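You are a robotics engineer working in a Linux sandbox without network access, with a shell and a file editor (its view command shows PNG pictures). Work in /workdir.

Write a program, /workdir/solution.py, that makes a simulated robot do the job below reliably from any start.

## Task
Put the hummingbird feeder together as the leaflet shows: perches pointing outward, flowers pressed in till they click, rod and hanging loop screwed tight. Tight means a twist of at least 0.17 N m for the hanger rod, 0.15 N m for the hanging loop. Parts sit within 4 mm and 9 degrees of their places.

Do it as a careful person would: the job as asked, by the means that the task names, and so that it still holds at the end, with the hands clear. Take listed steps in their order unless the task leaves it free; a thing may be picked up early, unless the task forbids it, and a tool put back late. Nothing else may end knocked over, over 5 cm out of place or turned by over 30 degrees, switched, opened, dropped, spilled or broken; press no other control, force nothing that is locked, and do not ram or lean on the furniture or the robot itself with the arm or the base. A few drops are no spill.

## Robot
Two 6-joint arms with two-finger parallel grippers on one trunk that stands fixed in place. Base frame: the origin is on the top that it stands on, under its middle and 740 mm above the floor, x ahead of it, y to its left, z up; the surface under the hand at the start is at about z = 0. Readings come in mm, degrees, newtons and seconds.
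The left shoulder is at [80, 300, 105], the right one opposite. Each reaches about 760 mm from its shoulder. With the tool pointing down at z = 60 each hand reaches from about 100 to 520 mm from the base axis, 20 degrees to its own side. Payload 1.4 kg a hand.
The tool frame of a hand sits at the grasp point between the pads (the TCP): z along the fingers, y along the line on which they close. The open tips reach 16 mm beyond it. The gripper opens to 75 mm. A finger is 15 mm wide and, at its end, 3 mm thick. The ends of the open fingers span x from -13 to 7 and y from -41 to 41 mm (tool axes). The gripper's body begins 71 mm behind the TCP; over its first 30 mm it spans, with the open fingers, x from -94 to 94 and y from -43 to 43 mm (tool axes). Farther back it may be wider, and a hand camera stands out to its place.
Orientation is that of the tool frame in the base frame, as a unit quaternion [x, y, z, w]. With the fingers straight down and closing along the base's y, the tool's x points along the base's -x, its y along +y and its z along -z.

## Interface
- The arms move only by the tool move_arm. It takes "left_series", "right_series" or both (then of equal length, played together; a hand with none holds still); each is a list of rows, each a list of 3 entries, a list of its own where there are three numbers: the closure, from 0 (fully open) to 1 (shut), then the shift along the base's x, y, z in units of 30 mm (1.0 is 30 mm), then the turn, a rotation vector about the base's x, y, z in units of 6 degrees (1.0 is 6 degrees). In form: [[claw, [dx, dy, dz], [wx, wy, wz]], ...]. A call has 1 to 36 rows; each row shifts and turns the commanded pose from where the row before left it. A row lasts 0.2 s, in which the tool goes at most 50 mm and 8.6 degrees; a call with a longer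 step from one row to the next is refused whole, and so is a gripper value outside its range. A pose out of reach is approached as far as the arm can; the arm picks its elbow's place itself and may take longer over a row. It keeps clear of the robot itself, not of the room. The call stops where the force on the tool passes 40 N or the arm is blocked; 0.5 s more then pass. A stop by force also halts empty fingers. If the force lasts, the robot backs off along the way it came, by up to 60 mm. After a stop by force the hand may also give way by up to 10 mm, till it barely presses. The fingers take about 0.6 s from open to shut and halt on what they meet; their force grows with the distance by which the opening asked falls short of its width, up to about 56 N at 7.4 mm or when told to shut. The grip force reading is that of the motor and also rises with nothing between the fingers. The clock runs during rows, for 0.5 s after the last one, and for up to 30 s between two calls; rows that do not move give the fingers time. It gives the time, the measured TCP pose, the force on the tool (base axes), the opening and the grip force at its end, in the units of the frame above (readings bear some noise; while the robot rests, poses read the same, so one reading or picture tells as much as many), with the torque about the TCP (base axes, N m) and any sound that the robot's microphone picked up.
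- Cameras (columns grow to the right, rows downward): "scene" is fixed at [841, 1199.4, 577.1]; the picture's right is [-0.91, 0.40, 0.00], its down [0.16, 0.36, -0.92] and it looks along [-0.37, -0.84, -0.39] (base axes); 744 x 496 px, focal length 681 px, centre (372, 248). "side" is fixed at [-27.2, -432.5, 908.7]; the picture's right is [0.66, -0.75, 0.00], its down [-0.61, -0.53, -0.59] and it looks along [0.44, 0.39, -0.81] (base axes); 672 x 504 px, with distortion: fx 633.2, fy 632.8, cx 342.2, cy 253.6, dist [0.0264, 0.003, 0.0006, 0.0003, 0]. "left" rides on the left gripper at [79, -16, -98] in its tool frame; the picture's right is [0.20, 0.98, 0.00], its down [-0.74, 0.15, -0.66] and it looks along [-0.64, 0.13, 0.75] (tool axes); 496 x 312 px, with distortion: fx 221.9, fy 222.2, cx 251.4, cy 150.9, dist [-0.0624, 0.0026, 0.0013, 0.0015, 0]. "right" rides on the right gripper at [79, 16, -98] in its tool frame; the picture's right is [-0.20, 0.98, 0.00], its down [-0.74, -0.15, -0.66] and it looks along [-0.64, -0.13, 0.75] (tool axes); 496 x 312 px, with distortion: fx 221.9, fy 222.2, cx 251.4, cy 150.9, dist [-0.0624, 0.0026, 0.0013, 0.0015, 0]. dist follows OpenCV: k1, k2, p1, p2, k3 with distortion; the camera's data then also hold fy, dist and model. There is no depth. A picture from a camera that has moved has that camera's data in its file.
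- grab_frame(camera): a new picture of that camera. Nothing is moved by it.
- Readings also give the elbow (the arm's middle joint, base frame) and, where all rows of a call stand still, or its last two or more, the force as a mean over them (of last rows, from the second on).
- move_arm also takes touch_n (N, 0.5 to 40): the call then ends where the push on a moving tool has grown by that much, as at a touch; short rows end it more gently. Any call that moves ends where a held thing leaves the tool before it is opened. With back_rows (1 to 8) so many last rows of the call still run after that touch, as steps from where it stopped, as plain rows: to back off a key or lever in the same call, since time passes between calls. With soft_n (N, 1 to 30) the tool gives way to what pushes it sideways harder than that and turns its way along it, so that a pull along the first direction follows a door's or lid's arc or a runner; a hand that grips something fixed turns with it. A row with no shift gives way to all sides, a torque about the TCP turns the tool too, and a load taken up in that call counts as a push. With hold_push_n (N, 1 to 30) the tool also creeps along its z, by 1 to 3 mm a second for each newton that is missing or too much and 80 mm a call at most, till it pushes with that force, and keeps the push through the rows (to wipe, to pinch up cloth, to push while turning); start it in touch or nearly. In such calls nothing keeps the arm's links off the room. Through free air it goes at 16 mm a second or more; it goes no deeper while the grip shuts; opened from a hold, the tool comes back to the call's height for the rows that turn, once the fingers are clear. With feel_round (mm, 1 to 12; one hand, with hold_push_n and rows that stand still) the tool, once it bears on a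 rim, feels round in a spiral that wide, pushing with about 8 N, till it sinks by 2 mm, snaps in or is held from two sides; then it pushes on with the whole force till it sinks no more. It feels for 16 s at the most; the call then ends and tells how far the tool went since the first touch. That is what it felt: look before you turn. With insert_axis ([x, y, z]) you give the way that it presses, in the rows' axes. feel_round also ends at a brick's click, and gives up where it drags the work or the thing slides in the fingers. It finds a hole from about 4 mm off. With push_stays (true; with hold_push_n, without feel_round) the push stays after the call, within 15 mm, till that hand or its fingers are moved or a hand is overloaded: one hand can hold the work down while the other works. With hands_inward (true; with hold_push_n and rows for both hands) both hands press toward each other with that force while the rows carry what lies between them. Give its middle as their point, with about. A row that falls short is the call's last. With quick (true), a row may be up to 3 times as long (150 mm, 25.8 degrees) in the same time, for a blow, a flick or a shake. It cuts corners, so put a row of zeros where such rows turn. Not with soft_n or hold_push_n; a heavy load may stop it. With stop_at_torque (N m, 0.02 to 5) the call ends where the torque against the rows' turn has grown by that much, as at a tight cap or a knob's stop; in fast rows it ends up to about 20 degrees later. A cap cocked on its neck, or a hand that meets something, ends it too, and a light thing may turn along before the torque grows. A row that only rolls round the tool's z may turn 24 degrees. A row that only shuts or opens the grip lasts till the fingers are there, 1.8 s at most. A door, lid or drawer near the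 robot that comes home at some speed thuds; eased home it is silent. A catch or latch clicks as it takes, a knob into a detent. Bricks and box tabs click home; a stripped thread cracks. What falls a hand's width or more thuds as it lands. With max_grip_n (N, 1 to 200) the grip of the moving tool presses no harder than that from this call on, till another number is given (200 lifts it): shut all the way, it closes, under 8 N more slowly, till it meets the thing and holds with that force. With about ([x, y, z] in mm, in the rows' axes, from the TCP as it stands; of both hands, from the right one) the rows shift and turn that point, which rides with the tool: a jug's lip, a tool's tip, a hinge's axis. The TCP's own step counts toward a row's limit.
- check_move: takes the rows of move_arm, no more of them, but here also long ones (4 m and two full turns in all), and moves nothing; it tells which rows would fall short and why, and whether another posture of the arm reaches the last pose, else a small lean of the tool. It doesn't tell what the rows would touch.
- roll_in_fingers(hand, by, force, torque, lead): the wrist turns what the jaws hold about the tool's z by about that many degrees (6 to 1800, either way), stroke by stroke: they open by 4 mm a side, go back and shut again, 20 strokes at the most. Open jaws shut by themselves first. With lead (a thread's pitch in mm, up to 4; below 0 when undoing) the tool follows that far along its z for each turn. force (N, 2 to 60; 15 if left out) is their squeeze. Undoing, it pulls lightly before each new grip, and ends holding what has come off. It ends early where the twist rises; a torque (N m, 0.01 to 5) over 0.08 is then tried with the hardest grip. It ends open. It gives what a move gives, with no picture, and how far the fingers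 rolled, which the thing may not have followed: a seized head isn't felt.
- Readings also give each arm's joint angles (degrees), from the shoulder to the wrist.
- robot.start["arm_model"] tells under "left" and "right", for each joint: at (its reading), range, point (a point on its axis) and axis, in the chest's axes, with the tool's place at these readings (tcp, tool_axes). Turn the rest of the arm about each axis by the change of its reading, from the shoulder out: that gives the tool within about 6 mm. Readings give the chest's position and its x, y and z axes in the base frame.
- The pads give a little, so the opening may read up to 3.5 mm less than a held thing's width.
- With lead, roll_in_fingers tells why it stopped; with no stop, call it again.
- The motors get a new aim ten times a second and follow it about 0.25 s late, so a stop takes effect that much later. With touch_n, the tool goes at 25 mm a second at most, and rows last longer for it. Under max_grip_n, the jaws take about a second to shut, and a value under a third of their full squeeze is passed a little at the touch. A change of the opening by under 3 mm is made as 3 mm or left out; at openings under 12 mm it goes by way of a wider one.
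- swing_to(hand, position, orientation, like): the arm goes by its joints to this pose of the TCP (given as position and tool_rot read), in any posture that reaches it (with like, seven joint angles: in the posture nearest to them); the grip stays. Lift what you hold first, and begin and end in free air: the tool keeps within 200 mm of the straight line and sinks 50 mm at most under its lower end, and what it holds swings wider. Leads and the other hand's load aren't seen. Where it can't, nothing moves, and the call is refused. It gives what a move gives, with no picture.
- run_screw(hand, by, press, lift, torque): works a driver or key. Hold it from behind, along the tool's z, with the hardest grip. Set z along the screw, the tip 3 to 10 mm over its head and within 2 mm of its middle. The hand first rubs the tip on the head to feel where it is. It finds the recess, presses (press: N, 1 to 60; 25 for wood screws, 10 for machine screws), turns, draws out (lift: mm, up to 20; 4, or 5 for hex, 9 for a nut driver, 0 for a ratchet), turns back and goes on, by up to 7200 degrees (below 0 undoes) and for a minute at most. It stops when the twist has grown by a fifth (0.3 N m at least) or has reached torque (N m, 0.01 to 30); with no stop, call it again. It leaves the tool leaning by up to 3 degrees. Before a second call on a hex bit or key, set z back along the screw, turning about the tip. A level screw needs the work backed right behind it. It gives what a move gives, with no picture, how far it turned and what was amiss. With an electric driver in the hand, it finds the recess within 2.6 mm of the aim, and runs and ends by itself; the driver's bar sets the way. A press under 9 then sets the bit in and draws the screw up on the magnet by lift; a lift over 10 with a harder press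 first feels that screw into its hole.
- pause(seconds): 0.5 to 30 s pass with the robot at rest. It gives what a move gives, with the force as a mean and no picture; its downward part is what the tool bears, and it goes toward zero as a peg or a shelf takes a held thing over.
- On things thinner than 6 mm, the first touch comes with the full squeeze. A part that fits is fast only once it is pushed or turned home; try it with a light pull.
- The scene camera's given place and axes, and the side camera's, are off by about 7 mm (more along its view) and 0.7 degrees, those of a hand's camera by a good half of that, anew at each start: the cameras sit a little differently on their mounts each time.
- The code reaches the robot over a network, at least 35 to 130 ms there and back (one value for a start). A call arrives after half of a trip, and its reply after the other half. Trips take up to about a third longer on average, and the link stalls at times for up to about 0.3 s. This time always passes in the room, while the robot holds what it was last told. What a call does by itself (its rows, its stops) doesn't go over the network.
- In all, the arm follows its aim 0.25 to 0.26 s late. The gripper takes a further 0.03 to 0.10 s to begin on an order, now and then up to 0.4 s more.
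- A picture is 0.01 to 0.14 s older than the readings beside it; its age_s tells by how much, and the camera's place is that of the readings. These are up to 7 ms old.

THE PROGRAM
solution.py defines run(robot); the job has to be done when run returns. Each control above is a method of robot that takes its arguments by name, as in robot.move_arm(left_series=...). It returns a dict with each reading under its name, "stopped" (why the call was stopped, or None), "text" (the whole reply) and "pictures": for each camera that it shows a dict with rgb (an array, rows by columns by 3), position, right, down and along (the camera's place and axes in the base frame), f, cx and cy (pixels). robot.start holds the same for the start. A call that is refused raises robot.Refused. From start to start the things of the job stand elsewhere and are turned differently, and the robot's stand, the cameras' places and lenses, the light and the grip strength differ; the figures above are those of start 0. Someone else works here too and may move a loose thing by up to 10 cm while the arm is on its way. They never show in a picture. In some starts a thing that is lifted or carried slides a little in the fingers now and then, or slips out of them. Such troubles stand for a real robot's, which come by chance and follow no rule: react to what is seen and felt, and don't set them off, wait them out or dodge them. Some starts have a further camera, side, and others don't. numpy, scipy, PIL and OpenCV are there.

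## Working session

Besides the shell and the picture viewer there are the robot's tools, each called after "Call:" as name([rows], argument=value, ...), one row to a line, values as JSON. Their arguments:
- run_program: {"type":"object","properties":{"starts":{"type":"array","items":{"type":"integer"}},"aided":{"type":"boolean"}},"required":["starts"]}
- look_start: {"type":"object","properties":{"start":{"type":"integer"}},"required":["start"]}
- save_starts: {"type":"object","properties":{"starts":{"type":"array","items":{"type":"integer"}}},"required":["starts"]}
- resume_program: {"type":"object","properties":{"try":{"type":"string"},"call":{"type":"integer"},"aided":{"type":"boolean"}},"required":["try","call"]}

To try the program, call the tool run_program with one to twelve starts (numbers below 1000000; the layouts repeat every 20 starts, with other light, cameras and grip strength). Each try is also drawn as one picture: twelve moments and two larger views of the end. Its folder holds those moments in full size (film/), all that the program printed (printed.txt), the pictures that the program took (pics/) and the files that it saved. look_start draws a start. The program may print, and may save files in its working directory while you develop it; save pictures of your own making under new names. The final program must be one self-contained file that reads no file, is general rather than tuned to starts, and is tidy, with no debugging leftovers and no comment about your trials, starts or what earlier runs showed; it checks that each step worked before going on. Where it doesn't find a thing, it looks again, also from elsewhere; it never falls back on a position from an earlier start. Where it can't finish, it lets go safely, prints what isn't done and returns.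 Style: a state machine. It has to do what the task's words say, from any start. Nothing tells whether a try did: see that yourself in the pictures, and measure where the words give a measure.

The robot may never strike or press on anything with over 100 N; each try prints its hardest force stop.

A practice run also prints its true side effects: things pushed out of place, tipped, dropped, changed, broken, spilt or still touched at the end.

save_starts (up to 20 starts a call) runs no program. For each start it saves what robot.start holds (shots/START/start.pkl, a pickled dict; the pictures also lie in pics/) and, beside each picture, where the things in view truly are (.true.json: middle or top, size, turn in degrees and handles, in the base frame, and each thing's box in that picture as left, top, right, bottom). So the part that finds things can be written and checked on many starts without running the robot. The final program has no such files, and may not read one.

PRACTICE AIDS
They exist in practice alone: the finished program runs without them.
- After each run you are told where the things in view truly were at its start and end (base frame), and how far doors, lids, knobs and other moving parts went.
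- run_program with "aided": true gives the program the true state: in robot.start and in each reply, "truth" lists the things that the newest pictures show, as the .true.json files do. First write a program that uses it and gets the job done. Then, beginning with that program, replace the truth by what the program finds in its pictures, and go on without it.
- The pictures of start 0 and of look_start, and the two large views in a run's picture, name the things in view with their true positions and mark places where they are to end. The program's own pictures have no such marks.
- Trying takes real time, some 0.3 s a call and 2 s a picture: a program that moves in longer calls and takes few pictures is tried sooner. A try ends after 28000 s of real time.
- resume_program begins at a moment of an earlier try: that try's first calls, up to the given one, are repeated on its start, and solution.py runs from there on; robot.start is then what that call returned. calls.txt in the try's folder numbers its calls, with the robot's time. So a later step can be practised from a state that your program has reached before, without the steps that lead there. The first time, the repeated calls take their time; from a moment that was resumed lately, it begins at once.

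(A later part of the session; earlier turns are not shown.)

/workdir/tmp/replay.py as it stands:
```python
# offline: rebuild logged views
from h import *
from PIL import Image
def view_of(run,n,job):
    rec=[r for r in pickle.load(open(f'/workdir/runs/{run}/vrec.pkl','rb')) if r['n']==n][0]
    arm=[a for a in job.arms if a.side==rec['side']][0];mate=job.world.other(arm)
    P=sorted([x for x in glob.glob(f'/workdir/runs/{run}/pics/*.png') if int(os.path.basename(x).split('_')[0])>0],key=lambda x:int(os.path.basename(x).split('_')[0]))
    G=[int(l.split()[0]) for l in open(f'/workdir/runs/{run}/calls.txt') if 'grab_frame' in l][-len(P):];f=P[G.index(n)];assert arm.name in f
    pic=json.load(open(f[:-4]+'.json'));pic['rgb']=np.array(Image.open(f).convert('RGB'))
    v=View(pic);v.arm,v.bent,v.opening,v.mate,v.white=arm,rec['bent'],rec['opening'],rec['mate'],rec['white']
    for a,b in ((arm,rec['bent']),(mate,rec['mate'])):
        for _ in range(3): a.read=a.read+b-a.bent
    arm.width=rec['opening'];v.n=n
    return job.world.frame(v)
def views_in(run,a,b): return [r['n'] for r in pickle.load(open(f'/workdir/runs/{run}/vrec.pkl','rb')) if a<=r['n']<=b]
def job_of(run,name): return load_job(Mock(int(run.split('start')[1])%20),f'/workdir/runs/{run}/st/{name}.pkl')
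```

```bash
cd /workdir && cat src/p50_world.py; cat src/p75_feeder.py
```

```text
# ---------------------------------------------------------------- things and the room they take
def block(x0, x1, y0, y1, z0, z1, T=np.eye(4)):
    low, high = np.array([x0, y0, z0], float), np.array([x1, y1, z1], float)
    return inv(T @ shift(*(low + high) / 2)), (high - low) / 2, 0.0, np.inf


def drum(r, z0, z1, T=np.eye(4), wall=np.inf):
    return block(-r, r, -r, r, z0, z1, T)[:2] + (r, wall)


def distance_to(solids, points):
    """Signed distance from points to the nearest of some blocks and drums."""
    nearest = np.full(len(points), np.inf)
    for frame, half, rounding, wall in solids:
        x, y, z = (np.abs(apply(frame, points)) - half + (rounding, rounding, 0)).T
        flat = np.hypot(np.maximum(x, 0), np.maximum(y, 0)) + np.minimum(np.maximum(x, y), 0) - rounding
        flat = np.maximum(flat, -flat - wall)
        nearest = np.minimum(nearest, np.hypot(np.maximum(flat, 0), np.maximum(z, 0)) + np.minimum(np.maximum(flat, z), 0))
    return nearest


class Kind:
    """A sort of thing: its mesh for the cameras and its solids for keeping clear of it."""

    def __init__(self, name, mesh, solids, repeat=0, rests=(), handy=1, steady=20):
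        self.name, self.mesh, self.solids, self.material = name, mesh, solids, mesh.material[0]
        self.repeat = repeat   # degrees about its axis after which it looks the same; 0 if it is round
        self.rests = [unit(up) for up in rests]   # what points up in the ways it lies by itself; the handiest first
        self.handy = handy     # from how many of those it can be mounted
        self.steady = steady   # degrees by which it may be tipped out of those and still fall back
        self.centre = (mesh.V.min(0) + mesh.V.max(0)) / 2
        self.size = np.linalg.norm(mesh.V - self.centre, axis=1).max()
        ends = mesh.V[mesh.edges()[0]]
        points = np.vstack([ends[:, 0] + t * (ends[:, 1] - ends[:, 0]) for t in (0, 0.25, 0.5, 0.75)])
        points = points[np.unique(np.round(points / (self.size / 3.5)), axis=0, return_index=True)[1]]
        self.balls = np.c_[points, np.full(len(points), 2.0)]

    def ups(self, rests):
        """Some rests with their look-alikes."""
        return np.array([rz(turn * DEG) @ up for up in rests for turn in range(0, 360 if up[2] < 0.999 else 1, self.repeat or 60)])


QUARTERS = [pose(rz(k * np.pi / 2)) for k in range(4)]
BASIN = Kind("basin", make_basin(), [drum(71.1, 0, RIM_Z, wall=8), drum(64, 0, 7.8), block(-7, 7, -7, 7, 0, 51.6), drum(3, 0, 67.3)]
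             + [block(64, 94.7, -9, 9, 8, SOCKET_Z, T) for T in QUARTERS], 90, [UP])
COVER = Kind("cover", make_cover(), [drum(74.5, 0, 5.7), drum(16.8, 0, 19.4)], 90, [UP, -UP])
FLOWER = Kind("flower", make_flower(), [drum(4, 0, 12), drum(15.5, 11.9, 20.5)], 72, [UP, -UP, (0.67, 0, 0.74)], steady=6)
PERCH = Kind("perch", make_perch(), [block(-4, 4, -4, 4, 0, 17), block(-6.6, 6.6, -6.6, 6.6, 17.3, 30.5), block(0, 32, -2.9, 2.9, 23, 28.8),
                                     block(29.1, 34.9, -21, 21, 23, 28.8)], 360, [(-0.61, 0, 0.79), (0.36, 0.93, 0), (0.36, -0.93, 0), (0.09, 0, -1)])
MOAT = Kind("moat", make_moat(), [drum(24.7, 0, 19.6)], 0, [UP, -UP])
ROD = Kind("rod", make_rod(), [drum(12.1, 0, 17), drum(3.8, 0, 72), drum(8.9, 71.6, 74.7), drum(2.8, 0, 106.2)], 0, [UP, (1, 0, -0.05)], steady=10)
LOOP = Kind("loop", make_loop(), [drum(9.9, 0, 17), drum(16.2, -2.6, 2.6, pose(rx(np.pi / 2), (0, 0, 32.4)), 5.1)], 180, [UP, (0.1, 0.97, -0.2)], 2)
TRAY = Kind("tray", box(-58, 58, -115, 115, 0, 22, WOOD), [block(-58, 58, -115, 115, 0, 22)])
BOARD = Kind("board", box(-25, 25, -85, 85, 0, 12, WOOD), [block(-25, 25, -85, 85, 0, 12)] + [drum(2.5, 0, 21, shift(y=y)) for y in (-60, 60)])
LEAFLET = Kind("leaflet", loft([rect(0, 5, -210, 210, 0), rect(186, 191, -210, 210, 265)], PAPER),
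               [block(-4, 150, -214, 214, 0, 335, pose(ry(35 * DEG)))])

# Room that the arms keep out of until the things that may stand in it have been found.
UNSEEN_PARTS = Kind("low parts", box(0, 900, -800, 800, 0, 45, NOTHING), [block(0, 900, -800, 800, 0, 45)])
UNSEEN_ROD = Kind("rod", box(260, 900, -800, 800, 0, 130, NOTHING), [block(260, 900, -800, 800, 0, 130)])
UNSEEN_LEAFLET = Kind("leaflet", box(485, 900, -800, 800, 0, 280, NOTHING), [block(0, 300, -800, 800, 0, 340, pose(ry(35 * DEG), (485, 0, 0)))])


class Thing:
    """Something on the table. Once it is mounted, place is its pose in the basin's frame; tight tells that it is screwed fast there."""

    def __init__(self, kind, T):
        self.kind, self.T, self.place, self.tight = kind, T, None, False

    @property
    def centre(self):
        return apply(self.T, self.kind.centre)


TRUNK = [drum(62, 0, 70), drum(44, 0, 900)]
FEET = [solid for T in (shift(60, 300), shift(60, -300)) for solid in (drum(62, 0, 150, T), block(-38, 38, -102, 102, 0, 22, T))]
STAND = TRUNK + FEET


class World:
    def __init__(self, arms):
        self.arms, self.things = arms, []
        self.failed = []   # tool poses at which a part could not be taken

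    def all(self, kind):
        return [thing for thing in self.things if thing.kind is kind]

    def add(self, kind, T, views):
        self.things.append(Thing(kind, T))
        for view in views:
            view.explain(kind.mesh.at(T))
        return self.things[-1]

    def meshes_near(self, spot, radius, but=()):
        """The things that may hide something near a spot, as one mesh."""
        meshes = [thing.kind.mesh.at(thing.T) for thing in self.things if thing not in but and thing.kind.material != NOTHING
                  and distance_to(thing.kind.solids, apply(inv(thing.T), [(*spot[:2], 10)]))[0] < radius]
        return union(meshes) if meshes else None

    def drop(self, kind):
        self.things = [thing for thing in self.things if thing.kind is not kind]

    def explain(self, views, bearers=()):
        """Marks in some views what the things found so far account for; other parts may lie on those of some kinds."""
        for view, thing in itertools.product(views, self.things):
            if thing.kind.material != NOTHING:
                view.explain(thing.kind.mesh.at(thing.T), thing.kind in bearers)

    def room(self, points, but=()):
        """The distance from points to the nearest thing or part of the robot's stand."""
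        flat = points.reshape(-1, 3)
        distances = [distance_to(thing.kind.solids, apply(inv(thing.T), flat)) for thing in self.things if thing not in but]
        return np.min(distances + [distance_to(STAND, flat)], 0).reshape(points.shape[:-1])

    def other(self, arm):
        return next(a for a in self.arms if a is not arm)

    def look(self, arm):
        """A view through an arm's camera."""
        view = arm.picture()
        view.mate, view.white = self.other(arm).bent, arm.white
        return self.frame(view)

    def frame(self, view):
        """Works out where a view was taken from and what of the robot is in its way."""
        arm, mate = view.arm, self.other(view.arm)
        view.T = arm.tools(view.bent + arm.offsets)[0] @ arm.mount
        view.blockers = gripper_mesh(view.opening).at(inv(arm.mount))
        own = arm.body(view.bent + arm.offsets, np.zeros((0, 4)))[0, :sum(map(len, LINK_BALLS[:2]))]
        view.hide(np.vstack([own, mate.body(view.mate + mate.offsets, hand_balls(mate.side, WIDEST))[0]]))
        return view

    def clearance(self, arm, Q, tool_balls, skip=(), other=True, far=45.0):
        """For each posture, the least distance from the arm to the table, the things and the rest of the robot."""
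        balls = arm.body(Q, tool_balls)
        centres, radii = balls[..., :3], balls[..., 3] + 0.4 * np.clip(balls[..., 3] - 4, 0, 10)
        room = np.minimum(centres[..., 2] - radii, far)
        carried = [a.load for a in self.arms]
        for thing in self.things:
            if thing not in skip and thing not in carried:
                close = ((centres - thing.centre) ** 2).sum(-1) < (thing.kind.size + radii + far) ** 2
                room[close] = np.minimum(room[close], distance_to(thing.kind.solids, apply(inv(thing.T), centres[close])) - radii[close])
        upper, links = len(LINK_BALLS[0]), sum(map(len, LINK_BALLS[:2]))
        close = centres[..., 0] < 125 + radii + far
        room[close] = np.minimum(room[close], distance_to(TRUNK, centres[close]) - radii[close])
        close[:, :links] = False
        room[close] = np.minimum(room[close], distance_to(FEET, centres[close]) - radii[close] - 4 * (radii[close] > 8))
        big = links + np.flatnonzero(radii[0, links:] > 8)
        room = np.minimum(room.min(1), ball_gaps(balls[:, big], balls[:, :upper]))
        if other:
            mate = self.other(arm)
            theirs = mate.body(mate.q, mate.balls())
            room = np.minimum(room, ball_gaps(coarse(balls), coarse(theirs)) - 15)
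        return room

    def way(self, arm, goal, tool_balls):
        """Corner postures of a way to a goal posture, as high and wide of things as is handy."""
        if np.isnan(goal).any():
            raise Trouble(f"the {arm.name} arm does not reach that far")
        start = arm.q
        ends = self.clearance(arm, np.array([start, goal]), tool_balls)
        least = min(arm.room(start), arm.room(goal), 0) - 1.5

        def strain(a, b, wish):
            """The cost of a leg; infinite if it comes too near anything."""
            Q = np.linspace(a, b, int(np.abs((b - a) * LEVERS).sum() / 16) + 2)
            away = np.abs((Q[:, None] - [start, goal]) * LEVERS).sum(-1)
            need = np.minimum((np.minimum(ends, wish) - 1.5 + 0.005 * (wish - 5) * away).min(1), wish)
            room = self.clearance(arm, Q, tool_balls)
            return np.inf if (room < need).any() or arm.room(Q).min() < least else 16 * (1 + 5 * (1 - room / 45)).sum()

        def cost(corners, wish):
            total = 60 * len(corners)
            for a, b in zip([start] + corners, corners):
                total += strain(a, b, wish) if total < np.inf else 0
            return total

        def lifted(q, share):
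            return q + share * (RAISED - q) * (0, 1, 1, 0.5, 0, 0)

        def astray(q):
            return np.clip(lifted(q, random.uniform()) + random.normal(0, 0.3, 6) * random.uniform(), LOWEST + 0.1, HIGHEST - 0.1)

        plain = [[goal], [lifted((start + goal) / 2, 0.4), goal]] + [[lifted(start, s), lifted(goal, s), goal] for s in (0.2, 0.45, 1)]
        random = np.random.default_rng(0)
        for wish in (16, 10, 5):
            for batch in range(5):
                ways = [[astray(start), astray(goal), goal] for _ in range(10)] if batch else plain
                costs = [cost(corners, wish) for corners in ways]
                if min(costs) < np.inf:
                    return ways[int(np.argmin(costs))]
        arm.shunned.append(goal)
        raise Trouble(f"no free way for the {arm.name} arm")

    def way_out(self, arm, width, far):
        """The cost and the postures of the clearest straight way out of a tight spot: up or, for an empty hand, back."""
        T, ways = arm.pose, []
        for back in (0,) if arm.load else (0, 0.5, 1):
            direction = unit((1 - back) * UP - back * T[:3, 2])
            path = arm.reach(np.array([moved(T, step * direction) for step in np.linspace(0, far, 11)]))
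            path = np.vstack([arm.q, path[1:][np.minimum.accumulate(arm.room(path[1:])) > -2]])
            room = self.clearance(arm, path, arm.balls(width), other=False, far=12)
            ways.append((np.exp(-room / 1.5).sum() + 0.3 * back + 0.5 * (11 - len(path)), path))
        return min(ways, key=lambda way: way[0])

    def go(self, arm, goal):
        """Takes an arm to a tool pose or a posture through free air."""
        arm.travel(self.way(arm, goal if goal.ndim == 1 else arm.reach(goal), arm.balls()))

    def park(self, arm):
        q = RAISED + (arm.side * 40 * DEG, 0, 0, 0, 0, 0)
        if np.abs(arm.q - q).max() > 8 * DEG:
            self.go(arm, q)


RAISED = np.array([0, -22, 62, 75, 0, 0]) * DEG
LEVERS = np.array([450, 450, 400, 260, 180, 130.0])


def coarse(balls):
    """Fewer balls for the same body: the small ones are thinned out and swollen."""
    small = np.flatnonzero(balls[0, :, 3] <= 8)
    return np.concatenate([np.delete(balls, small, 1), balls[:, small[::5]] + (0, 0, 0, 5)], 1)


def ball_gaps(A, B):
    """The least gap between two sets of balls, for each of a stack of postures."""
    squares = (A[..., :3] ** 2).sum(-1)[..., None] + (B[..., :3] ** 2).sum(-1)[:, None] - 2 * A[..., :3] @ B[..., :3].transpose(0, 2, 1)
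    return (np.sqrt(np.maximum(squares, 0)) - A[..., 3:] - B[:, None, :, 3]).min((1, 2))


# ---------------------------------------------------------------- the feeder as the leaflet shows it
class Thread:
    """How a screwed part is turned: how high and deep the pads hold it, how wide it is there, and how the hand may lean.

    It goes down by travel mm, which takes the hand more than turns turns. Once home it is drawn up by draw degrees
    at a time, while the hand presses the feeder down (N)."""

    def __init__(self, height, depth, width, opening, squeeze, leans, travel, turns, draw, press):
        self.height, self.depth, self.width, self.opening, self.squeeze, self.leans = height, depth, width, opening, squeeze, leans
        self.travel, self.turns, self.draw, self.press = travel, turns, draw, press


ROD_THREAD = Thread(height=66.5, depth=9, width=24.2, opening=40, squeeze=40, leans=(17, 22, 30, 40),
                    travel=6.0, turns=5.2, draw=32, press=10)
LOOP_THREAD = Thread(height=196, depth=3, width=5.1, opening=46, squeeze=10, leans=(17, 22, 30, 40, 50, -20, -30, -40, -50),
                     travel=3.2, turns=1.7, draw=68, press=14)


class Step:
    """A kind of part, its seats on what carries it, and the turn (degrees) after which it fits there again.

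    It meets its socket touch mm above the seat, and could bump into something for lead mm above that."""

    def __init__(self, kind, carrier, seats, turn, touch, lead=0.0, thread=None):
        self.kind, self.carrier, self.seats, self.touch, self.lead, self.thread = kind, carrier, seats, touch, lead, thread
        self.turns = spins(2, np.arange(0, 360, turn) * DEG)
        self.rise = touch + lead + 18


STEPS = [Step(PERCH, BASIN, [T @ shift(SOCKET_R, 0, 9) for T in QUARTERS], 360, 16.9),
         Step(COVER, BASIN, [shift(z=RIM_Z)], 90, 17.5, 15.7),
         Step(FLOWER, COVER, [T @ shift(PORT_R, 0, -4.7) for T in QUARTERS], 15, 10.6),
         Step(ROD, BASIN, [shift(z=59.7)], 15, 8.3, thread=ROD_THREAD),
         Step(MOAT, BASIN, [shift(z=128.8)], 15, 32.0),
         Step(LOOP, BASIN, [shift(z=152.6)], 15, 8.2, thread=LOOP_THREAD)]


class Feeder:
    """The basin and the parts that are on it so far."""

    def __init__(self, world, basin):
        self.world, self.basin = world, basin
        self.unclicked = 0   # how many of the flowers on it are not fast
        basin.place = np.eye(4)

    @property
    def T(self):
        return self.basin.T

    def parts(self, kind=None):
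        return [thing for thing in self.world.things if thing.place is not None and kind in (None, thing.kind)]

    def loose(self, kind):
        return [thing for thing in self.world.all(kind) if thing.place is None]

    def mesh(self, but=()):
        return union([thing.kind.mesh.at(thing.place) for thing in self.parts() if thing not in but])

    def move_to(self, T):
        for thing in self.parts():
            thing.T = T @ thing.place

    def attach(self, thing, place):
        thing.place, thing.T = place, self.T @ place

    def free_seats(self, step):
        """The seats of a step that are still empty, in the frame of what carries them."""
        carrier = self.parts(step.carrier)[0]
        return [seat for seat in step.seats if all(gap(carrier.place @ seat, thing.place)[0] > 20 for thing in self.parts(step.kind))]

    def seats(self, step):
        """All poses in which a part may go on in a step, in the frame of what carries it."""
        return np.vstack([seat @ step.turns for seat in self.free_seats(step)])

    def goals(self, step):
        return self.parts(step.carrier)[0].T @ self.seats(step)

    def slack(self, step):
        """Whether a part of a step is on, but has yet to be clicked in or screwed tight."""
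        if step.kind is FLOWER:
            return self.unclicked > 0
        return step.thread is not None and not all(thing.tight for thing in self.parts(step.kind))

    def steps_left(self):
        return [step for step in STEPS if len(self.parts(step.kind)) < len(step.seats) or self.slack(step)]

    def sight(self, views, others=None, doubt=4.0):
        """Corrects the feeder's pose by some views; tells whether they bear it out."""
        mesh, prior = self.mesh(), levelled(self.T)
        info = spread((doubt, doubt, 1), (0.5, 0.5, doubt / 2))
        found = fit(views, mesh, self.T, info, others, prior=prior, centre=BASIN.centre, most=400)
        if found.score < 0.6 and found.seen > 60:
            again = fit(views, mesh, best_shift(views[0], mesh, self.T, 24, others), info / 9, others, 16, prior, BASIN.centre, 400)
            found = again if again.score > found.score + 0.1 else found
        if found.score > 0.45:
            self.move_to(found.T)
        return found.score > 0.45 or found.seen < 60

    def sight_cover(self, views, others):
        """The cover has a little play on its post, which shifts the flowers' holes."""
        cover = self.parts(COVER)[0]
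        riders = [cover] + self.parts(FLOWER)
        mesh = union([thing.kind.mesh.at(inv(cover.T) @ thing.T) for thing in riders])
        found = fit(views, mesh, cover.T, spread((0.5, 0.5, 0.1), (0.05, 0.05, 2)), self.mesh(riders).at(self.T) + others, 4, most=500)
        turn = pose(rz(heading((inv(cover.T) @ found.T)[:3, 0])))
        for thing in riders:
            self.attach(thing, turn @ thing.place)
```

```bash
cd /workdir && grep -n "TROUBLE\|SHORT\|STOP\|heard" runs/069_start325/log.txt | head -60; echo; grep -n "TROUBLE\|SHORT\|STOP\|heard" runs/069_start321/log.txt | head -40
```

```text
20:  TROUBLE the basin is not as it was seen
311:  heard snap
358:  heard snap
394:  heard snap
397:  SHORT ([312.2, -46.9, 63.0], [62.9, 31.5, 0.0, 80.2, 66.3, 98.1, -100.2])
398:  TROUBLE the left arm was stopped: left hand out of reach, approached as far as the arm can
446:  heard snap
477:  heard thud
478:  STOP stopped in row 5 (right hand): the force on the tool passed its limit at 99 N (the readings are from ([0.2, 1.0, 0.0], [0.0, -0.03, -0.02], [51.1, 18.6, 0.0, 73.5, 64.1, 95.6, 18.6])
479:  TROUBLE the right arm was stopped: stopped in row 5 (right hand): the force on the tool passed its limit at 99 N (the readings are from after the stop); the commanded pose is now the measured one
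486:  TROUBLE the feeder is not where it was
594:  STOP stopped in row 4 (right hand): the torque grew by the amount asked; the commanded pose is now the me ([-3.9, -1.8, -2.2], [-0.05, -0.06, -0.02], [35.0, 34.3, 0.0, 75.1, 73.4, 72.6, 70.3])
616:  STOP stopped in row 4 (right hand): the torque grew by the amount asked; the commanded pose is now the me ([-2.6, -0.1, -2.2], [-0.12, 0.08, -0.03], [35.1, 36.0, 0.0, 71.7, 76.0, 72.9, 65.8])
638:  STOP stopped in row 4 (right hand): the torque grew by the amount asked; the commanded pose is now the me ([-3.0, -0.6, -3.5], [-0.1, 0.05, -0.06], [34.7, 33.5, 0.0, 75.7, 72.9, 72.2, 70.8])
653:  STOP stopped in row 4 (right hand): the torque grew by the amount asked; the commanded pose is now the me ([-2.9, -0.8, -1.4], [-0.18, 0.1, -0.04], [35.0, 35.6, 0.0, 72.0, 75.5, 73.2, 65.6])
689:  STOP stopped in row 4 (right hand): the torque grew by the amount asked; the commanded pose is now the me ([-2.8, -0.7, -1.9], [-0.08, 0.02, -0.04], [34.9, 34.5, 0.0, 73.8, 74.4, 72.7, 67.9])
732:  STOP stopped in row 4 (right hand): the torque grew by the amount asked; the commanded pose is now the me ([-3.1, -1.5, -1.3], [-0.16, 0.08, -0.05], [35.0, 35.6, 0.0, 72.5, 75.3, 73.0, 66.4])
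754:  STOP stopped in row 4 (right hand): the torque grew by the amount asked; the commanded pose is now the me ([-3.5, -1.0, -2.6], [-0.09, 0.03, -0.07], [34.7, 33.9, 0.0, 75.4, 73.3, 72.2, 70.0])
905:  STOP stopped in row 6 (right hand): the torque grew by the amount asked; the commanded pose is now the me ([-3.4, 0.2, -1.9], [-0.01, -0.02, -0.15], [33.9, 27.6, 0.0, 84.9, 66.1, 71.7, 83.7])
1066:  TROUBLE the feeder is not where it was
1114:  TROUBLE the feeder is not where it was
1162:  TROUBLE the feeder is not where it was
1193:  TROUBLE the feeder is not where it was
1233:  TROUBLE the feeder is not where it was
1403:  STOP stopped in row 14 (left hand): the torque grew by the amount asked; the commanded pose is now the me ([1.6, 0.1, 3.0], [0.04, 0.03, -0.16], [42.0, 7.9, 0.0, 84.2, 52.6, 66.3, -30.6])
1433:  TROUBLE the perch does not sit in its place

301:  heard snap
304:  SHORT ([245.5, 9.4, 64.5], [34.6, 17.1, 0.0, 112.8, 51.7, 53.7, 87.9])
305:  TROUBLE the left arm was stopped: left hand out of reach, approached as far as the arm can
372:  heard snap
411:  heard snap
421:  TROUBLE the flower does not sit in its place
441:  TROUBLE the feeder is not where it was
446:  TROUBLE the feeder is not in sight
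451:  TROUBLE the feeder is not in sight
510:  TROUBLE the feeder is not in sight
515:  TROUBLE the feeder is not in sight
520:  TROUBLE the feeder is not in sight
561:  TROUBLE the feeder is not in sight
566:  TROUBLE the feeder is not in sight
571:  TROUBLE the feeder is not in sight
576:  heard pop, thud
637:  TROUBLE the feeder is not in sight
654:  TROUBLE the feeder is not in sight
677:  TROUBLE the feeder is not in sight
```

```bash
cd /workdir && sed -n 370,500p runs/069_start325/log.txt | cut -c1-220; ls runs/069_start325 | head -30
```

```text
    fit flower v[352] s 0.74 seen 190 d [ 0.  -0.3  0.  -0.6  1.3  0.7]
grasp call 352 t 744
   grip 42 -> 42.0 g 0.1
   line err [-0.3 -0.2 -0.9] F [-0.4 -0.3  1.2] 
    fit flower v[355, 352] s 0.79 seen 415 d [-0.  -0.6 -0.8 -0.4  0.8 -0.3]
   line err [-0.3  0.   0.1] F [-0.6 -0.4  1. ] 
   grip 0 -> 29.4 g 54.9
   line err [-0.7 -0.7 -0.4] F [-0.3 -0.4 -1.4] 
    fit flower v[359] s 0.82 seen 209 d [ 0.7  0.2  1.1 -0.3  1.4 -0.5]
line_up call 359 t 754
    fit asm v[361] s 0.79 seen 1415 d [ 0.7 -0.  -0.2  0.   0.2 -0.3]
    fit asm v[361] s 0.84 seen 855 d [-0.1  0.  -0.   0.  -0.  -0.2]
    fit flower v[361] s 0.76 seen 202 d [ 0.6  0.   0.5 -0.  -1.1  0. ]
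   rel [-0.6  1.3 28.7] [ 0.1 -1.1  0.8] miss [-1.5  3.6]
enter call 361 t 758
   hover miss [ 0. -0.] n 365  h 16.2
    fit asm v[366] s 0.76 seen 1483 d [ 0.5  0.3 -0.1  0.1 -0.2  0.4]
    fit asm v[366] s 0.82 seen 876 d [ 0.   0.1 -0.1  0.   0.  -0.4]
    fit flower v[366] s 0.75 seen 206 d [ 0.2 -0.1  0.3 -0.3 -0.2  0.3]
   rel [-0.1 -1.2 16.6] [-0.6 -0.5  0.1] miss [-0.4 -0.3]
   nod to 33.3 at 31.9 F [-0.3  1.8 -0. ]  h 2.3
push_home call 367 t 769
   line err [-0.1 -0.7  2.1] F [ 0.5 -1.3  3. ]  h 2.1
   press 3 F [ 0.4 -0.5  2.5]  h 2.6
  heard snap
   press 9 F [-0.4  0.3  8.2]  h 1.9
   press 5 F [-0.1 -0.2  5.5]  h 1.8
  SHORT ([312.2, -46.9, 63.0], [62.9, 31.5, 0.0, 80.2, 66.3, 98.1, -100.2])
  TROUBLE the left arm was stopped: left hand out of reach, approached as far as the arm can
recover call 372 t 777
   press -0.0 F [ 1.  -2.8  5.7] 
   press -0.0 F [-0.9 -0.8  1.3] 
choose_part call 377 t 784
  plan flower [435. 437.  10.] [-0. -0.  1.] left mount w 30 cost 1.9 tilts 14 15 to [378.  -1.  30.]
approach call 377 t 784
   grip 75 -> 75.0 g 0.0
    fit flower v[381] s 0.89 seen 190 d [-0.3 -0.6  0.5  0.3 -0.3  0.1]
grasp call 381 t 796
   grip 42 -> 42.0 g 0.0
   line err [-0.1  1.3  2.3] F [-0.2 -0.1  1.1] 
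    fit flower v[384, 381] s 0.83 seen 406 d [-0.9 -1.   1.6 -0.2 -0.5 -0.1]
   line err [-0.1  0.6  1.1] F [-0.   0.1  1.6] 
   grip 0 -> 29.4 g 55.0
   line err [ 0.   0.8 -0.3] F [-0.1  0.  -1.8] 
    fit flower v[388] s 0.79 seen 179 d [-0.   0.2  1.4 -1.1  1.4 -1. ]
line_up call 388 t 805
    fit asm v[390] s 0.81 seen 1408 d [-1.5  0.1 -0.2 -0.  -0.2 -0.4]
    fit asm v[390] s 0.82 seen 915 d [-0.   0.   0.2  0.1 -0.  -0.2]
    fit flower v[390] s 0.75 seen 172 d [ 0.7 -0.1  0.1  0.   0.5  0.6]
   rel [ 2.4  1.9 28.7] [-0.3  0.4  0.6] miss [1.4 2.3]
enter call 390 t 811
   hover miss [ 0.2 -0.5] n 396  h 16.4
    fit asm v[397] s 0.72 seen 1728 d [-0.1  0.1  0.1 -0.   0.3  0.5]
    fit asm v[397] s 0.76 seen 1013 d [-0.1  0.   0.2  0.  -0.1 -0.4]
    fit flower v[397] s 0.67 seen 176 d [ 0.8 -0.2  0.2  0.1 -3.3 -1.2]
    fit flower v[397] s 0.64 seen 173 d [-0.  -0.3 -0.7 -0.3 -2.7 -1.1]
    fit flower v[397] s 0.67 seen 176 d [-2.  -0.1 -2.1  3.1 12.1 -1.5]
    fit flower v[397] s 0.64 seen 188 d [  1.1   0.1  -1.7  -3.3 -16.8  -1.3]
    fit flower v[397] s 0.67 seen 176 d [-4.4  0.4 -4.1  8.  32.  -0.5]
    fit flower v[397] s 0.07 seen 187 d [ 2.8  1.5 -1.2  1.4  3.2  4.8]
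   rel [ 2.6 -0.2 16.7] [ 1.7 -4.1 -1.4] miss [ 1.7 -0.8]
   hover miss [-0.2 -0.2] n 398  h 15.5
    fit asm v[399] s 0.74 seen 1764 d [ 0.1 -0.   0.  -0.   0.1 -0. ]
    fit asm v[399] s 0.80 seen 1012 d [-0.1  0.   0.2  0.1 -0.1 -0. ]
    fit flower v[399] s 0.68 seen 175 d [-0.3 -0.1 -0.1 -1.   0.8  0.1]
    fit flower v[399] s 0.68 seen 174 d [-0.6 -0.2 -0.3 -0.5  1.3  0. ]
    fit flower v[399] s 0.68 seen 176 d [-3.8  0.  -1.8  2.1 16.7 -0.5]
    fit flower v[399] s 0.70 seen 177 d [  0.3  -0.6  -1.   -3.4 -12.7   0.5]
    fit flower v[399] s 0.68 seen 178 d [-4.8  0.3 -3.6  6.3 35.8 -0.6]
    fit flower v[399] s 0.38 seen 180 d [ -0.2   0.1   0.2  -0.3 -11.4  -5.3]
   rel [ 0.3 -0.8 15.4] [-0.7 -0.4 -0.2] miss [-0.5 -0.3]
   nod to 33.1 at 34.2 F [-2.   1.5  0. ]  h 4.7
push_home call 400 t 829
   line err [0.  0.2 2.1] F [ 0.7 -0.4  1.9]  h 2.1
   press 3 F [ 0.6 -1.   2.2]  h 2.6
   press 9 F [-0.8  0.9  5.7]  h 2.1
  heard snap
   press 16 F [-1.1 -0.2 13.8]  h 1.2
   press 5 F [-1.5  0.5  5. ]  h 35.2
   grip 54 -> 54.3 g 0.1
check_part call 407 t 842
    fit asm v[408] s 0.79 seen 1829 d [ 0.3  0.6  0.3  0.1 -0.2 -0.1]
    fit flower v[408] s 0.71 seen 210 d [-1.  -0.   1.3  0.6 -0.9  1.4]
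  truth [377.0, -1.0, 40.0] 116.0 0 mine [376.4  -0.3  40.5] 
choose_part call 408 t 842
  plan rod [ 469. -210.   66.] [0. 0. 1.] right mount w 5.5 cost 2.1 tilts 22 22 to [328.  11.  60.]
approach call 408 t 842
   grip 75 -> 75.0 g 0.0
    fit rod v[412] s 0.86 seen 214 d [ 0.3  0.3  0.5  0.  -0.1 -0.5]
grasp call 412 t 853
   grip 18 -> 18.0 g 0.1
   line err [ 0.1 -0.1 -0.6] F [3.7 0.4 1.2] 
    fit rod v[415, 412] s 0.90 seen 515 d [-1.1 -0.5  0.9 -0.  -0.3 -5.6]
   line err [-0.1 -0.9  1.7] F [2.7 0.2 1. ] 
   nod to 103.1 at 102.4 F [-1.8 -0.9 -0.5] 
   grip 0 -> 4.8 g 34.3
   line err [-2.6 -1.2 -2.6] F [-3.  -1.2 -2.4] 
    fit rod v[420] s 0.95 seen 247 d [ 1.4  0.1 -1.4  0.1 -0.4  1.3]
line_up call 420 t 865
    fit asm v[422] s 0.90 seen 904 d [-0.5 -1.1 -0.9 -0.2 -0.  -0.2]
    fit rod v[422] s 0.90 seen 242 d [ 0.5  0.2 -0.4 -0.1  0.2  0.2]
   rel [-1.7  0.6 21.9] [-0.2  0.7  0.3] miss [-2.2 -0.8]
enter call 422 t 869
   hover miss [0.  0.1] n 424  h 10.9
    fit asm v[425] s 0.82 seen 965 d [ 0.2  0.6 -0.2  0.1 -0.  -0.1]
    fit rod v[425] s 0.92 seen 240 d [ 0.  -0.   0.1 -0.1  0.1  0.6]
   rel [-0.1 -0.3 11.1] [0.2 0.  0.5] miss [-0.2 -0.5]
  heard thud
  STOP stopped in row 5 (right hand): the force on the tool passed its limit at 99 N (the readings are from ([0.2, 1.0, 0.0], [0.0, -0.03, -0.02], [51.1, 18.6, 0.0, 73.5, 64.1, 95.6, 18.6])
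  TROUBLE the right arm was stopped: stopped in row 5 (right hand): the force on the tool passed its limit at 99 N (the readings are from after the stop); the commanded pose is now the measured one
recover call 426 t 875
   press -0.0 F [-0.4  0.3 -1.2] 
   press -0.0 F [-1.1 -0.8 -1.7] 
line_up call 431 t 883
    fit asm v[433] s 0.05 seen 941 d [ 0.6 -1.7  0.9  0.3 -0.5 -0. ]
    fit asm v[433] s 0.29 seen 911 d [ 0.2  0.7 -0.2  2.9  0.8 -6.7]
  TROUBLE the feeder is not where it was
recover call 433 t 884
   press -0.0 F [ 0.7 -0.8 -0.2] 
   press -0.0 F [-0.1 -0.2 -0.8] 
find_feeder_again call 437 t 889
    fit asm v[444] s 0.23 seen 1419 d [ 1.6 -0.9  0.8  1.  -0.3  8.2]
    fit asm v[444] s 0.55 seen 1472 d [ 0.5 -0.8  1.3 -0.3  0.3 11.1]
    fit asm v[444] s 0.56 seen 1545 d [ 0.6 -0.8  1.1 -0.1  0.2 -3.8]
    fit asm v[444] s 0.54 seen 1365 d [  1.1  -0.9   0.7  -0.1  -0.2 -17.7]
    fit asm v[444] s 0.20 seen 1495 d [ 2.  -1.2  0.2  0.9  0.2 -9.2]
    fit asm v[444] s 0.26 seen 1393 d [ 0.9 -0.9  1.5  1.  -0.1 16. ]
    fit asm v[440] s 0.21 seen 1278 d [-1.1  0.9 -3.9  0.9  0.9 12.1]
    fit asm v[440] s 0.54 seen 1338 d [-1.5  2.  -3.2  0.5  0.4 11.3]
    fit asm v[440] s 0.55 seen 1322 d [-1.3  1.7 -3.5  0.4  0.2 -3.5]
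    fit asm v[440] s 0.52 seen 1343 d [ -1.7   2.3  -2.8   0.6   0.2 -18.6]
calls.txt
film
film.png
log.txt
m0.png
m1.png
m2.png
m3.png
m4.png
m5.png
m6.png
m7.png
pics
printed.txt
solution.py
st
tiles.pkl
vrec.pkl
```

```bash
cd /workdir && sed -n 280,445p runs/069_start321/log.txt | cut -c1-220; cat runs/069_start325/printed.txt | tail -40
```

```text
   line err [-1.1 -1.8  0.6] F [0.4 0.3 0.9] 
    fit flower v[285, 282] s 0.81 seen 439 d [-1.6  0.2  1.4  0.6  2.3  0.7]
   line err [ 0.4 -1.   0.5] F [-0.4 -0.5  1.4] 
   grip 0 -> 29.6 g 46.5
   line err [-0.  -0.2 -0.6] F [ 0.3 -0.2 -1.5] 
    fit flower v[289] s 0.92 seen 208 d [ 0.6 -0.5  1.6 -0.4 -4.  -1.2]
line_up call 289 t 636
    fit asm v[291] s 0.80 seen 1314 d [ 2.6 -0.3  0.   0.2  0.   0.1]
    fit asm v[291] s 0.98 seen 666 d [ 0.  -0.1  0.  -0.   0.   0.5]
    fit flower v[291] s 0.72 seen 208 d [ 0.2  0.2  0.8  1.  -0.2  1. ]
   rel [-0.3  2.2 27.2] [ 0.1 -0.6 -0. ] miss [-4.4  2.3]
enter call 291 t 642
   hover miss [0.2 0.4] n 296  h 14.8
    fit asm v[297] s 0.83 seen 1343 d [ 0.   0.1 -0.3 -0.2 -0.  -0.1]
    fit asm v[297] s 0.99 seen 721 d [ 0.  -0.   0.1  0.   0.   0. ]
    fit flower v[297] s 0.72 seen 202 d [ 0.   0.2 -0.1  0.6  0.3  0.1]
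   rel [ 0.3 -0.6 15.2] [-0.5 -0.3  0.2] miss [0.  0.6]
   nod to 33.6 at 33.2 F [-2.   0.   0.8]  h 3.2
push_home call 298 t 655
   line err [ 0.3 -0.8  3.1] F [-0.4  0.1  2.8]  h 3.1
   press 3 F [-1.2  0.4  1.8]  h 3.8
  heard snap
   press 9 F [-0.6 -0.5  8.3]  h 3.3
   press 5 F [-1.3 -0.4  4.2]  h 2.6
  SHORT ([245.5, 9.4, 64.5], [34.6, 17.1, 0.0, 112.8, 51.7, 53.7, 87.9])
  TROUBLE the left arm was stopped: left hand out of reach, approached as far as the arm can
recover call 303 t 663
   press -0.0 F [-0.8  0.2  4.1] 
   press -0.0 F [0.4 0.1 1.9] 
choose_part call 308 t 671
  plan flower [433. 323.  10.] [0.59 0.29 0.75] left mount w 30 cost 2.5 tilts 19 22 to [201. -48.  30.]
approach call 308 t 671
   grip 75 -> 74.5 g 0.1
    fit flower v[311] s 0.88 seen 156 d [ 0.1  0.9  0.2  2.4  1.7 -0.4]
grasp call 311 t 677
   grip 42 -> 41.4 g 0.0
   line err [1.  1.4 1.9] F [-0.4  0.   1.1] 
    fit flower v[314, 311] s 0.83 seen 325 d [ 0.2  0.   0.4 -2.6 -0.8 -0.3]
   line err [ 1.3 -0.5  1.6] F [ 0.3 -0.4  1.1] 
   nod to 14.2 at 15.1 F [-2.3 -1.2  0.1] 
   grip 0 -> 30.0 g 46.5
   line err [ 0.5 -0.9  1.3] F [-0.2 -0.4 -1.6] 
    fit flower v[319] s 0.84 seen 153 d [-0.2  0.   3.1 -1.3  0.6  0.2]
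line_up call 319 t 689
    fit asm v[321] s 0.69 seen 1495 d [-1.   0.2 -0.3 -0.3 -0.1 -0.9]
    fit asm v[321] s 0.87 seen 874 d [-0.3 -0.1  0.3  0.1 -0.  -0.4]
    fit flower v[321] s 0.67 seen 154 d [-0.5 -0.   0.2  0.6  0.5 -0.4]
    fit flower v[321] s 0.66 seen 154 d [-0.9  0.4 -0.1  0.6  0.7 -0.3]
    fit flower v[321] s 0.66 seen 156 d [-3.  -0.1 -0.9 -1.3 16.  -0.4]
    fit flower v[321] s 0.69 seen 163 d [ -0.4   0.1  -2.    1.9 -13.5  -0.5]
    fit flower v[321] s 0.66 seen 154 d [-6.1 -0.7 -3.3 -4.  36.3  0.2]
    fit flower v[321] s 0.33 seen 133 d [ 7.8  3.3 -4.4  0.2  0.7  1.4]
   rel [ 1.4  0.2 28.5] [-0.8 -0.5  0.9] miss [-2.4  2.4]
enter call 321 t 695
   hover miss [-0.1  0.5] n 323  h 14.8
    fit asm v[324] s 0.68 seen 1561 d [ 0.4 -0.   0.1  0.   0.1  0.3]
    fit asm v[324] s 0.88 seen 842 d [-0.2 -0.   0.2  0.1 -0.  -0.1]
    fit flower v[324] s 0.69 seen 156 d [ 1.2  0.3 -0.6  0.  -2.2  0.1]
    fit flower v[324] s 0.69 seen 157 d [ 1.8 -0.3 -1.2 -0.5 -2.3 -0.2]
    fit flower v[324] s 0.72 seen 160 d [-1.3  0.  -2.9 -1.8 13.6 -0.2]
    fit flower v[324] s 0.31 seen 162 d [ 5.7  1.5 -2.   0.6 -0.1 -0.3]
    fit flower v[324] s 0.69 seen 150 d [-4.1  0.4 -5.7 -3.6 34.2 -0.6]
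    fit flower v[324] s 0.43 seen 132 d [ 8.3  1.9 -4.6 -0.   2.5  5.2]
   rel [-1.4 -0.2 14.2] [0.1 2.6 0.1] miss [1.2 0.6]
   hover miss [ 0.6 -0.1] n 330  h 15.4
    fit asm v[331] s 0.69 seen 1628 d [ 0.2  0.3 -0.2  0.  -0.1  0.1]
    fit asm v[331] s 0.88 seen 859 d [-0.1 -0.1  0.3  0.1 -0.  -0.2]
    fit flower v[331] s 0.63 seen 154 d [-0.7 -0.1  0.3  0.2  2.2 -0.1]
    fit flower v[331] s 0.62 seen 156 d [-1.2 -0.6  0.3  0.   2.4 -0.4]
    fit flower v[331] s 0.64 seen 156 d [-2.2  0.1 -2.5 -1.2 16.3 -0.2]
    fit flower v[331] s 0.64 seen 157 d [ -0.8   0.   -1.9   1.3 -11.3  -0.5]
    fit flower v[331] s 0.64 seen 156 d [-4.2 -0.2 -4.4 -3.6 35.9 -0.2]
    fit flower v[331] s 0.25 seen 153 d [ 0.2 -1.9 -0.7 -4.1  6.   2.8]
   rel [-0.2  1.1 15.7] [ 0.4 -1.   0.2] miss [-0.3 -0.3]
   nod to 33.1 at 33.1 F [-1.5  1.9 -0.4]  h 3.6
push_home call 332 t 715
   line err [-0.3  0.2  2.3] F [-0.  -1.1  5.3]  h 2.3
   press 3 F [-0.9  0.2  3.2]  h 3.0
   press 9 F [-0.9  1.9  5.7]  h 2.7
   press 16 F [ 0.3 -0.7 15.6]  h 2.7
   press 5 F [-0.5  0.2  7.1]  h 2.8
   grip 54 -> 54.0 g 0.1
check_part call 339 t 728
    fit asm v[340] s 0.73 seen 1699 d [-0.1 -0.8  0.4  0.1  0.   0.4]
    fit flower v[340] s 0.66 seen 195 d [-0.8 -0.6  2.   0.  -0.9 -0.7]
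  truth [299.0, -37.0, 41.0] 27.0 0 mine [299.6 -36.1  40.4] 
press_flower call 340 t 728
   grip 38 -> 38.0 g 0.1
    fit asm v[343] s 0.73 seen 1658 d [-0.6 -0.3 -0.3  0.1  0.2 -0.1]
   grip 0 -> 0.0 g 11.2
   hover miss [ 0.1 -0.5] n 345 
   nod to 48.4 at 51.6 F [-1.9  2.5  2.2] 
  heard snap
   press 10 F [-0.2 -0.3  7. ] 
   press 0 F [-0.7  0.5  1.7] 
   line err [ 1.  -0.2  2.6] F [-0.1  0.1 -1.6] 
   grip 38 -> 38.0 g 0.1
choose_part call 350 t 746
  plan flower [530. 104.  10.] [-0. -0.  1.] left mount w 30 cost 2.8 tilts 15 14 to [200. -48.  30.]
approach call 350 t 746
   grip 75 -> 74.9 g 0.0
    fit flower v[353] s 0.88 seen 192 d [-0.2  1.2  0.6  6.2  3.6  3.8]
grasp call 353 t 752
   grip 42 -> 42.2 g 0.0
   line err [-0.6  1.2 -1.9] F [ 4.9 -0.4  0.4] 
    fit flower v[356, 353] s 0.82 seen 414 d [-1.1  1.1 -0.6  5.2  3.9 -0.6]
   line err [0.8 0.7 1.6] F [-0.4  0.2  1.2] 
   nod to 16.6 at 17.1 F [-3.3  0.7  0.4] 
   grip 0 -> 29.6 g 46.0
   line err [ 0.3  0.9 -0.2] F [ 0.5 -0.  -1.7] 
    fit flower v[361] s 0.80 seen 216 d [ 0.2 -1.9  2.2 -0.7 -0.  -0.1]
line_up call 361 t 764
    fit asm v[364] s 0.79 seen 1675 d [-0.4 -0.5  0.4  0.1 -0.3 -0.3]
    fit asm v[364] s 0.89 seen 796 d [ 0.1  0.   0.2  0.   0.  -0.6]
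    fit flower v[364] s 0.79 seen 210 d [ 0.3  0.3  0.9  0.6  0.8 -0.2]
   rel [ 0.8 -1.6 28.3] [ 0.8 -0.1  1. ] miss [1.8 2.9]
enter call 364 t 777
   hover miss [-0.4 -0.1] n 365  h 15.4
    fit asm v[366] s 0.76 seen 1698 d [ 0.7  0.4 -0.3 -0.1 -0.   0.4]
    fit asm v[366] s 0.88 seen 810 d [ 0.2 -0.   0.2  0.   0.  -0.2]
    fit flower v[366] s 0.81 seen 211 d [-0.   0.1  0.2  0.3  1.1 -0. ]
   rel [-1.5  0.7 15.8] [ 0.3  0.6 -0.4] miss [-1.3 -0.1]
   hover miss [0.2 0.1] n 367  h 15.1
    fit asm v[368] s 0.74 seen 1855 d [-0.1  0.  -0.3  0.1 -0.   0.1]
    fit asm v[368] s 0.88 seen 850 d [ 0.2  0.1  0.2  0.   0.  -0.2]
    fit flower v[368] s 0.77 seen 211 d [-0.  -0.1 -0.   0.2  0.4  0. ]
   rel [-0.6 -0.6 15.4] [-0.2  0.9 -0. ] miss [0.2 0. ]
   nod to 33.1 at 33.1 F [-0.4  1.8  0.2]  h 3.6
push_home call 369 t 784
   line err [ 0.4 -0.9  2.5] F [-0.5  0.8  2.8]  h 2.5
   press 3 F [-0.3 -0.1  2.4]  h 3.2
  heard snap
   press 9 F [ 0.  -0.1  6.7]  h 2.5
   press 5 F [-0.3  1.6  4.2]  h 2.2
   grip 54 -> 53.6 g 0.0
check_part call 375 t 796
    fit asm v[376] s 0.61 seen 1990 d [-0.   0.5  0.9 -0.2 -0.2 -0.1]
    fit flower v[376] s 0.80 seen 222 d [ 1.2 -2.9  2.9 -1.   4.7  3. ]
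    fit asm v[378, 380, 382] s 0.57 seen 4528 d [-0.7 -0.1 -0.7  0.1  0.2 -0.1]
    fit asm v[378, 380, 382] s 0.56 seen 4541 d [-0.8 -0.1 -0.6  0.1  0.2 -0.1]
    fit flower v[378, 380, 382] s 0.79 seen 489 d [ 0.7 -3.4 -0.5 -1.  -1.1  3.5]
  TROUBLE the flower does not sit in its place
recover call 382 t 809
   press -0.0 F [-1.   1.9 -1.7] 
   press -0.0 F [-0.2  0.1  0.1] 
choose_part call 386 t 814
  plan flower [200. -49.  40.] [-0.01 -0.03  1.  ] right mount w 30 cost 1.3 tilts 7 7 to [254. -92.  30.]
approach call 386 t 814
   grip 75 -> 74.9 g 0.0
    fit flower v[390] s 0.85 seen 195 d [-0.8 -1.3  2.   1.1  0.6 -0.7]
grasp call 390 t 828
   grip 42 -> 41.8 g 0.1
   line err [-0.9  1.2  1.5] F [-0.5  0.2  0.8] 
    fit flower v[393, 390] s 0.85 seen 409 d [ 0.2  0.7 -0.8  1.7 -0.8  0.4]
   line err [-0.6  0.6  0.7] F [-0.3  0.3  1.2] 
   grip 0 -> 29.3 g 46.0
   line err [-1.  -0.8 -2.1] F [-0.5  0.2 -2.6] 
    fit flower v[397] s 0.76 seen 162 d [ 0.1  0.6  0.3  2.7 -1.4 -2.2]
line_up call 397 t 838
    fit asm v[399] s 0.34 seen 2034 d [-0.9  0.   0.6 -0.4  0.  -0.1]
    fit asm v[399] s 0.36 seen 2022 d [ 0.1 -0.8  0.8 -0.7 -0.4 -0.3]
  TROUBLE the feeder is not where it was
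recover call 399 t 840
   press -0.0 F [-0.1  0.3 -0.2] 
   press -0.0 F [ 0.3 -0.5 -0.9] 
find_feeder_again call 403 t 845
approach: the basin is not as it was seen
perch 1 is on
perch 2 is on
perch 3 is on
perch 4 is on
cover 1 is on
flower 1 is on
flower 2 is on
push_home: the left arm was stopped: left hand out of reach, approached as far as the arm can
flower 4 is on
enter: the right arm was stopped: stopped in row 5 (right hand): the force on the tool passed its limit at 99 N (the readings are from after the stop); the commanded pose is now the measured one
line_up: the feeder is not where it was
rod 1 is on
rod is tight, at about 0.40 N m
moat 1 is on
line_up: the feeder is not where it was
enter: the feeder is not where it was
enter: the feeder is not where it was
line_up: the feeder is not where it was
enter: the feeder is not where it was
loop 1 is on
loop is tight, at about 0.40 N m
inspect: the perch does not sit in its place
not done: perch
```

```bash
cd /workdir && sed -n 415,436p runs/069_start325/calls.txt | cut -c1-600; ls runs/069_start325/pics | sed -n 1,200p | tr '\n' ' '; cat tmp/full.py; cat tmp/crop.py
```

```text
415 856.9 s grab_frame
416 858.9 s move_arm
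417 860.6 s move_arm
418 862.3 s move_arm
419 864.9 s move_arm
420 864.9 s grab_frame
421 869.4 s move_arm
422 869.4 s grab_frame
423 871.6 s move_arm
424 873.8 s move_arm
425 873.8 s grab_frame
426 875.4 s move_arm
427 876.9 s move_arm
428 877.7 s swing_to
429 879.2 s move_arm
430 882.4 s move_arm
431 883.1 s swing_to
432 884.5 s move_arm
433 884.6 s grab_frame
434 886.2 s move_arm
435 887.0 s swing_to
436 888.5 s move_arm
000_left.json 000_left.png 000_right.json 000_right.png 000_scene.json 000_scene.png 000_side.json 000_side.png 009_left.json 009_left.png 011_left.json 011_left.png 014_left.json 014_left.png 016_left.json 016_left.png 020_left.json 020_left.png 023_left.json 023_left.png 028_right.json 028_right.png 032_right.json 032_right.png 034_right.json 034_right.png 037_right.json 037_right.png 040_right.json 040_right.png 044_right.json 044_right.png 047_right.json 047_right.png 051_right.json 051_right.png 054_right.json 054_right.png 056_right.json 056_right.png 059_right.json 059_right.png 061_right.json 061_right.png 064_right.json 064_right.png 068_right.json 068_right.png 072_left.json 072_left.png 075_left.json 075_left.png 079_left.json 079_left.png 081_left.json 081_left.png 084_left.json 084_left.png 086_left.json 086_left.png 090_left.json 090_left.png 092_left.json 092_left.png 096_right.json 096_right.png 098_right.json 098_right.png 1003_right.json 1003_right.png 1005_right.json 1005_right.png 1007_right.json 1007_right.png 1011_left.json 1011_left.png 1013_left.json 1013_left.png 1021_right.json 1021_right.png 1024_right.json 1024_right.png 1026_right.json 1026_right.png 102_right.json 102_right.png 1031_left.json 1031_left.png 1033_left.json 1033_left.png 1034_right.json 1034_right.png 1037_left.json 1037_left.png 1046_right.json 1046_right.png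 1048_right.json 1048_right.png 1050_right.json 1050_right.png 1053_left.json 1053_left.png 1062_right.json 1062_right.png 1064_right.json 1064_right.png 1067_right.json 1067_right.png 1072_left.json 1072_left.png 1075_left.json 1075_left.png 1079_left.json 1079_left.png 107_left.json 107_left.png 1081_left.json 1081_left.png 1091_right.json 1091_right.png 1093_right.json 1093_right.png 1096_right.json 1096_right.png 1100_left.json 1100_left.png 1103_left.json 1103_left.png 1107_left.json 1107_left.png 1110_left.json 1110_left.png 1112_left.json 1112_left.png 1113_right.json 1113_right.png 1116_left.json 1116_left.png 1117_right.json 1117_right.png 1122_left.json 1122_left.png 1123_right.json 1123_right.png 1127_left.json 1127_left.png 1131_left.json 1131_left.png 1137_left.json 1137_left.png 1142_left.json 1142_left.png 1147_left.json 1147_left.png 114_left.json 114_left.png 1152_left.json 1152_left.png 1157_left.json 1157_left.png 1163_left.json 1163_left.png 1167_left.json 1167_left.png 1172_right.json 1172_right.png 117_left.json 117_left.png 1185_scene.json 1185_scene.png 1187_right.json 1187_right.png 1189_right.json 1189_right.png 1191_right.json 1191_right.png 1193_right.json 1193_right.png 1196_right.json 1196_right.png 1198_right.json 1198_right.png 1207_right.json 1207_right.png 1209_right.json 1209_right.png 120_left.json 120_left.png 1211_right.json 1211_right.png 1214_left.json 1214_left.png 1216_left.json 1216_left.png 1218_left.json 1218_left.png 1220_left.json 1220_left.png 1222_left.json 1222_left.png # full.py RUN:state_pickle:n ... -> whole pictures with the world's outlines
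from replay import *
L=[]
for a in sys.argv[1:]:
    run,st_,n=a.split(':');job=job_of(run,st_);W=job.world;v=view_of(run,int(n),job)
    items=[(t.kind.mesh,t.T) for t in W.things if t.kind.material!=NOTHING and t not in [x.load for x in job.arms] and len(Outline(v,t.kind.mesh,t.T,None,100).pixel)]
    L.append(label(overlay(v,items,half=248,size=620,centre=np.array([248,156.]),gam=1)[115:505].copy(),a))
while len(L)>1 and len(L)%2: L.append(0*L[0])
cv2.imwrite('/workdir/tmp/o.png',np.vstack([np.hstack(L[i:i+2]) for i in range(0,len(L),2)]))
# crop.py RUN:n ... -> tmp/o.png, the middle of hand pictures, enlarged
import sys,glob,os,cv2,numpy as np
L=[]
for a in sys.argv[1:]:
    run,n=a.split(':');n=int(n)
    P=sorted([x for x in glob.glob(f'/workdir/runs/{run}/pics/*.png') if int(os.path.basename(x).split('_')[0])>0],key=lambda x:int(os.path.basename(x).split('_')[0]))
    G=[int(l.split()[0]) for l in open(f'/workdir/runs/{run}/calls.txt') if 'grab_frame' in l][-len(P):]
    im=cv2.imread(P[G.index(n)])[70:230,170:330];im=cv2.resize(im,(360,360),interpolation=cv2.INTER_CUBIC);cv2.putText(im,a,(4,14),0,.5,(0,0,255),1);L.append(im)
c=min(len(L),4)
while len(L)%c: L.append(0*L[0])
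cv2.imwrite('/workdir/tmp/o.png',np.vstack([np.hstack(L[i:i+c]) for i in range(0,len(L),c)]))
```

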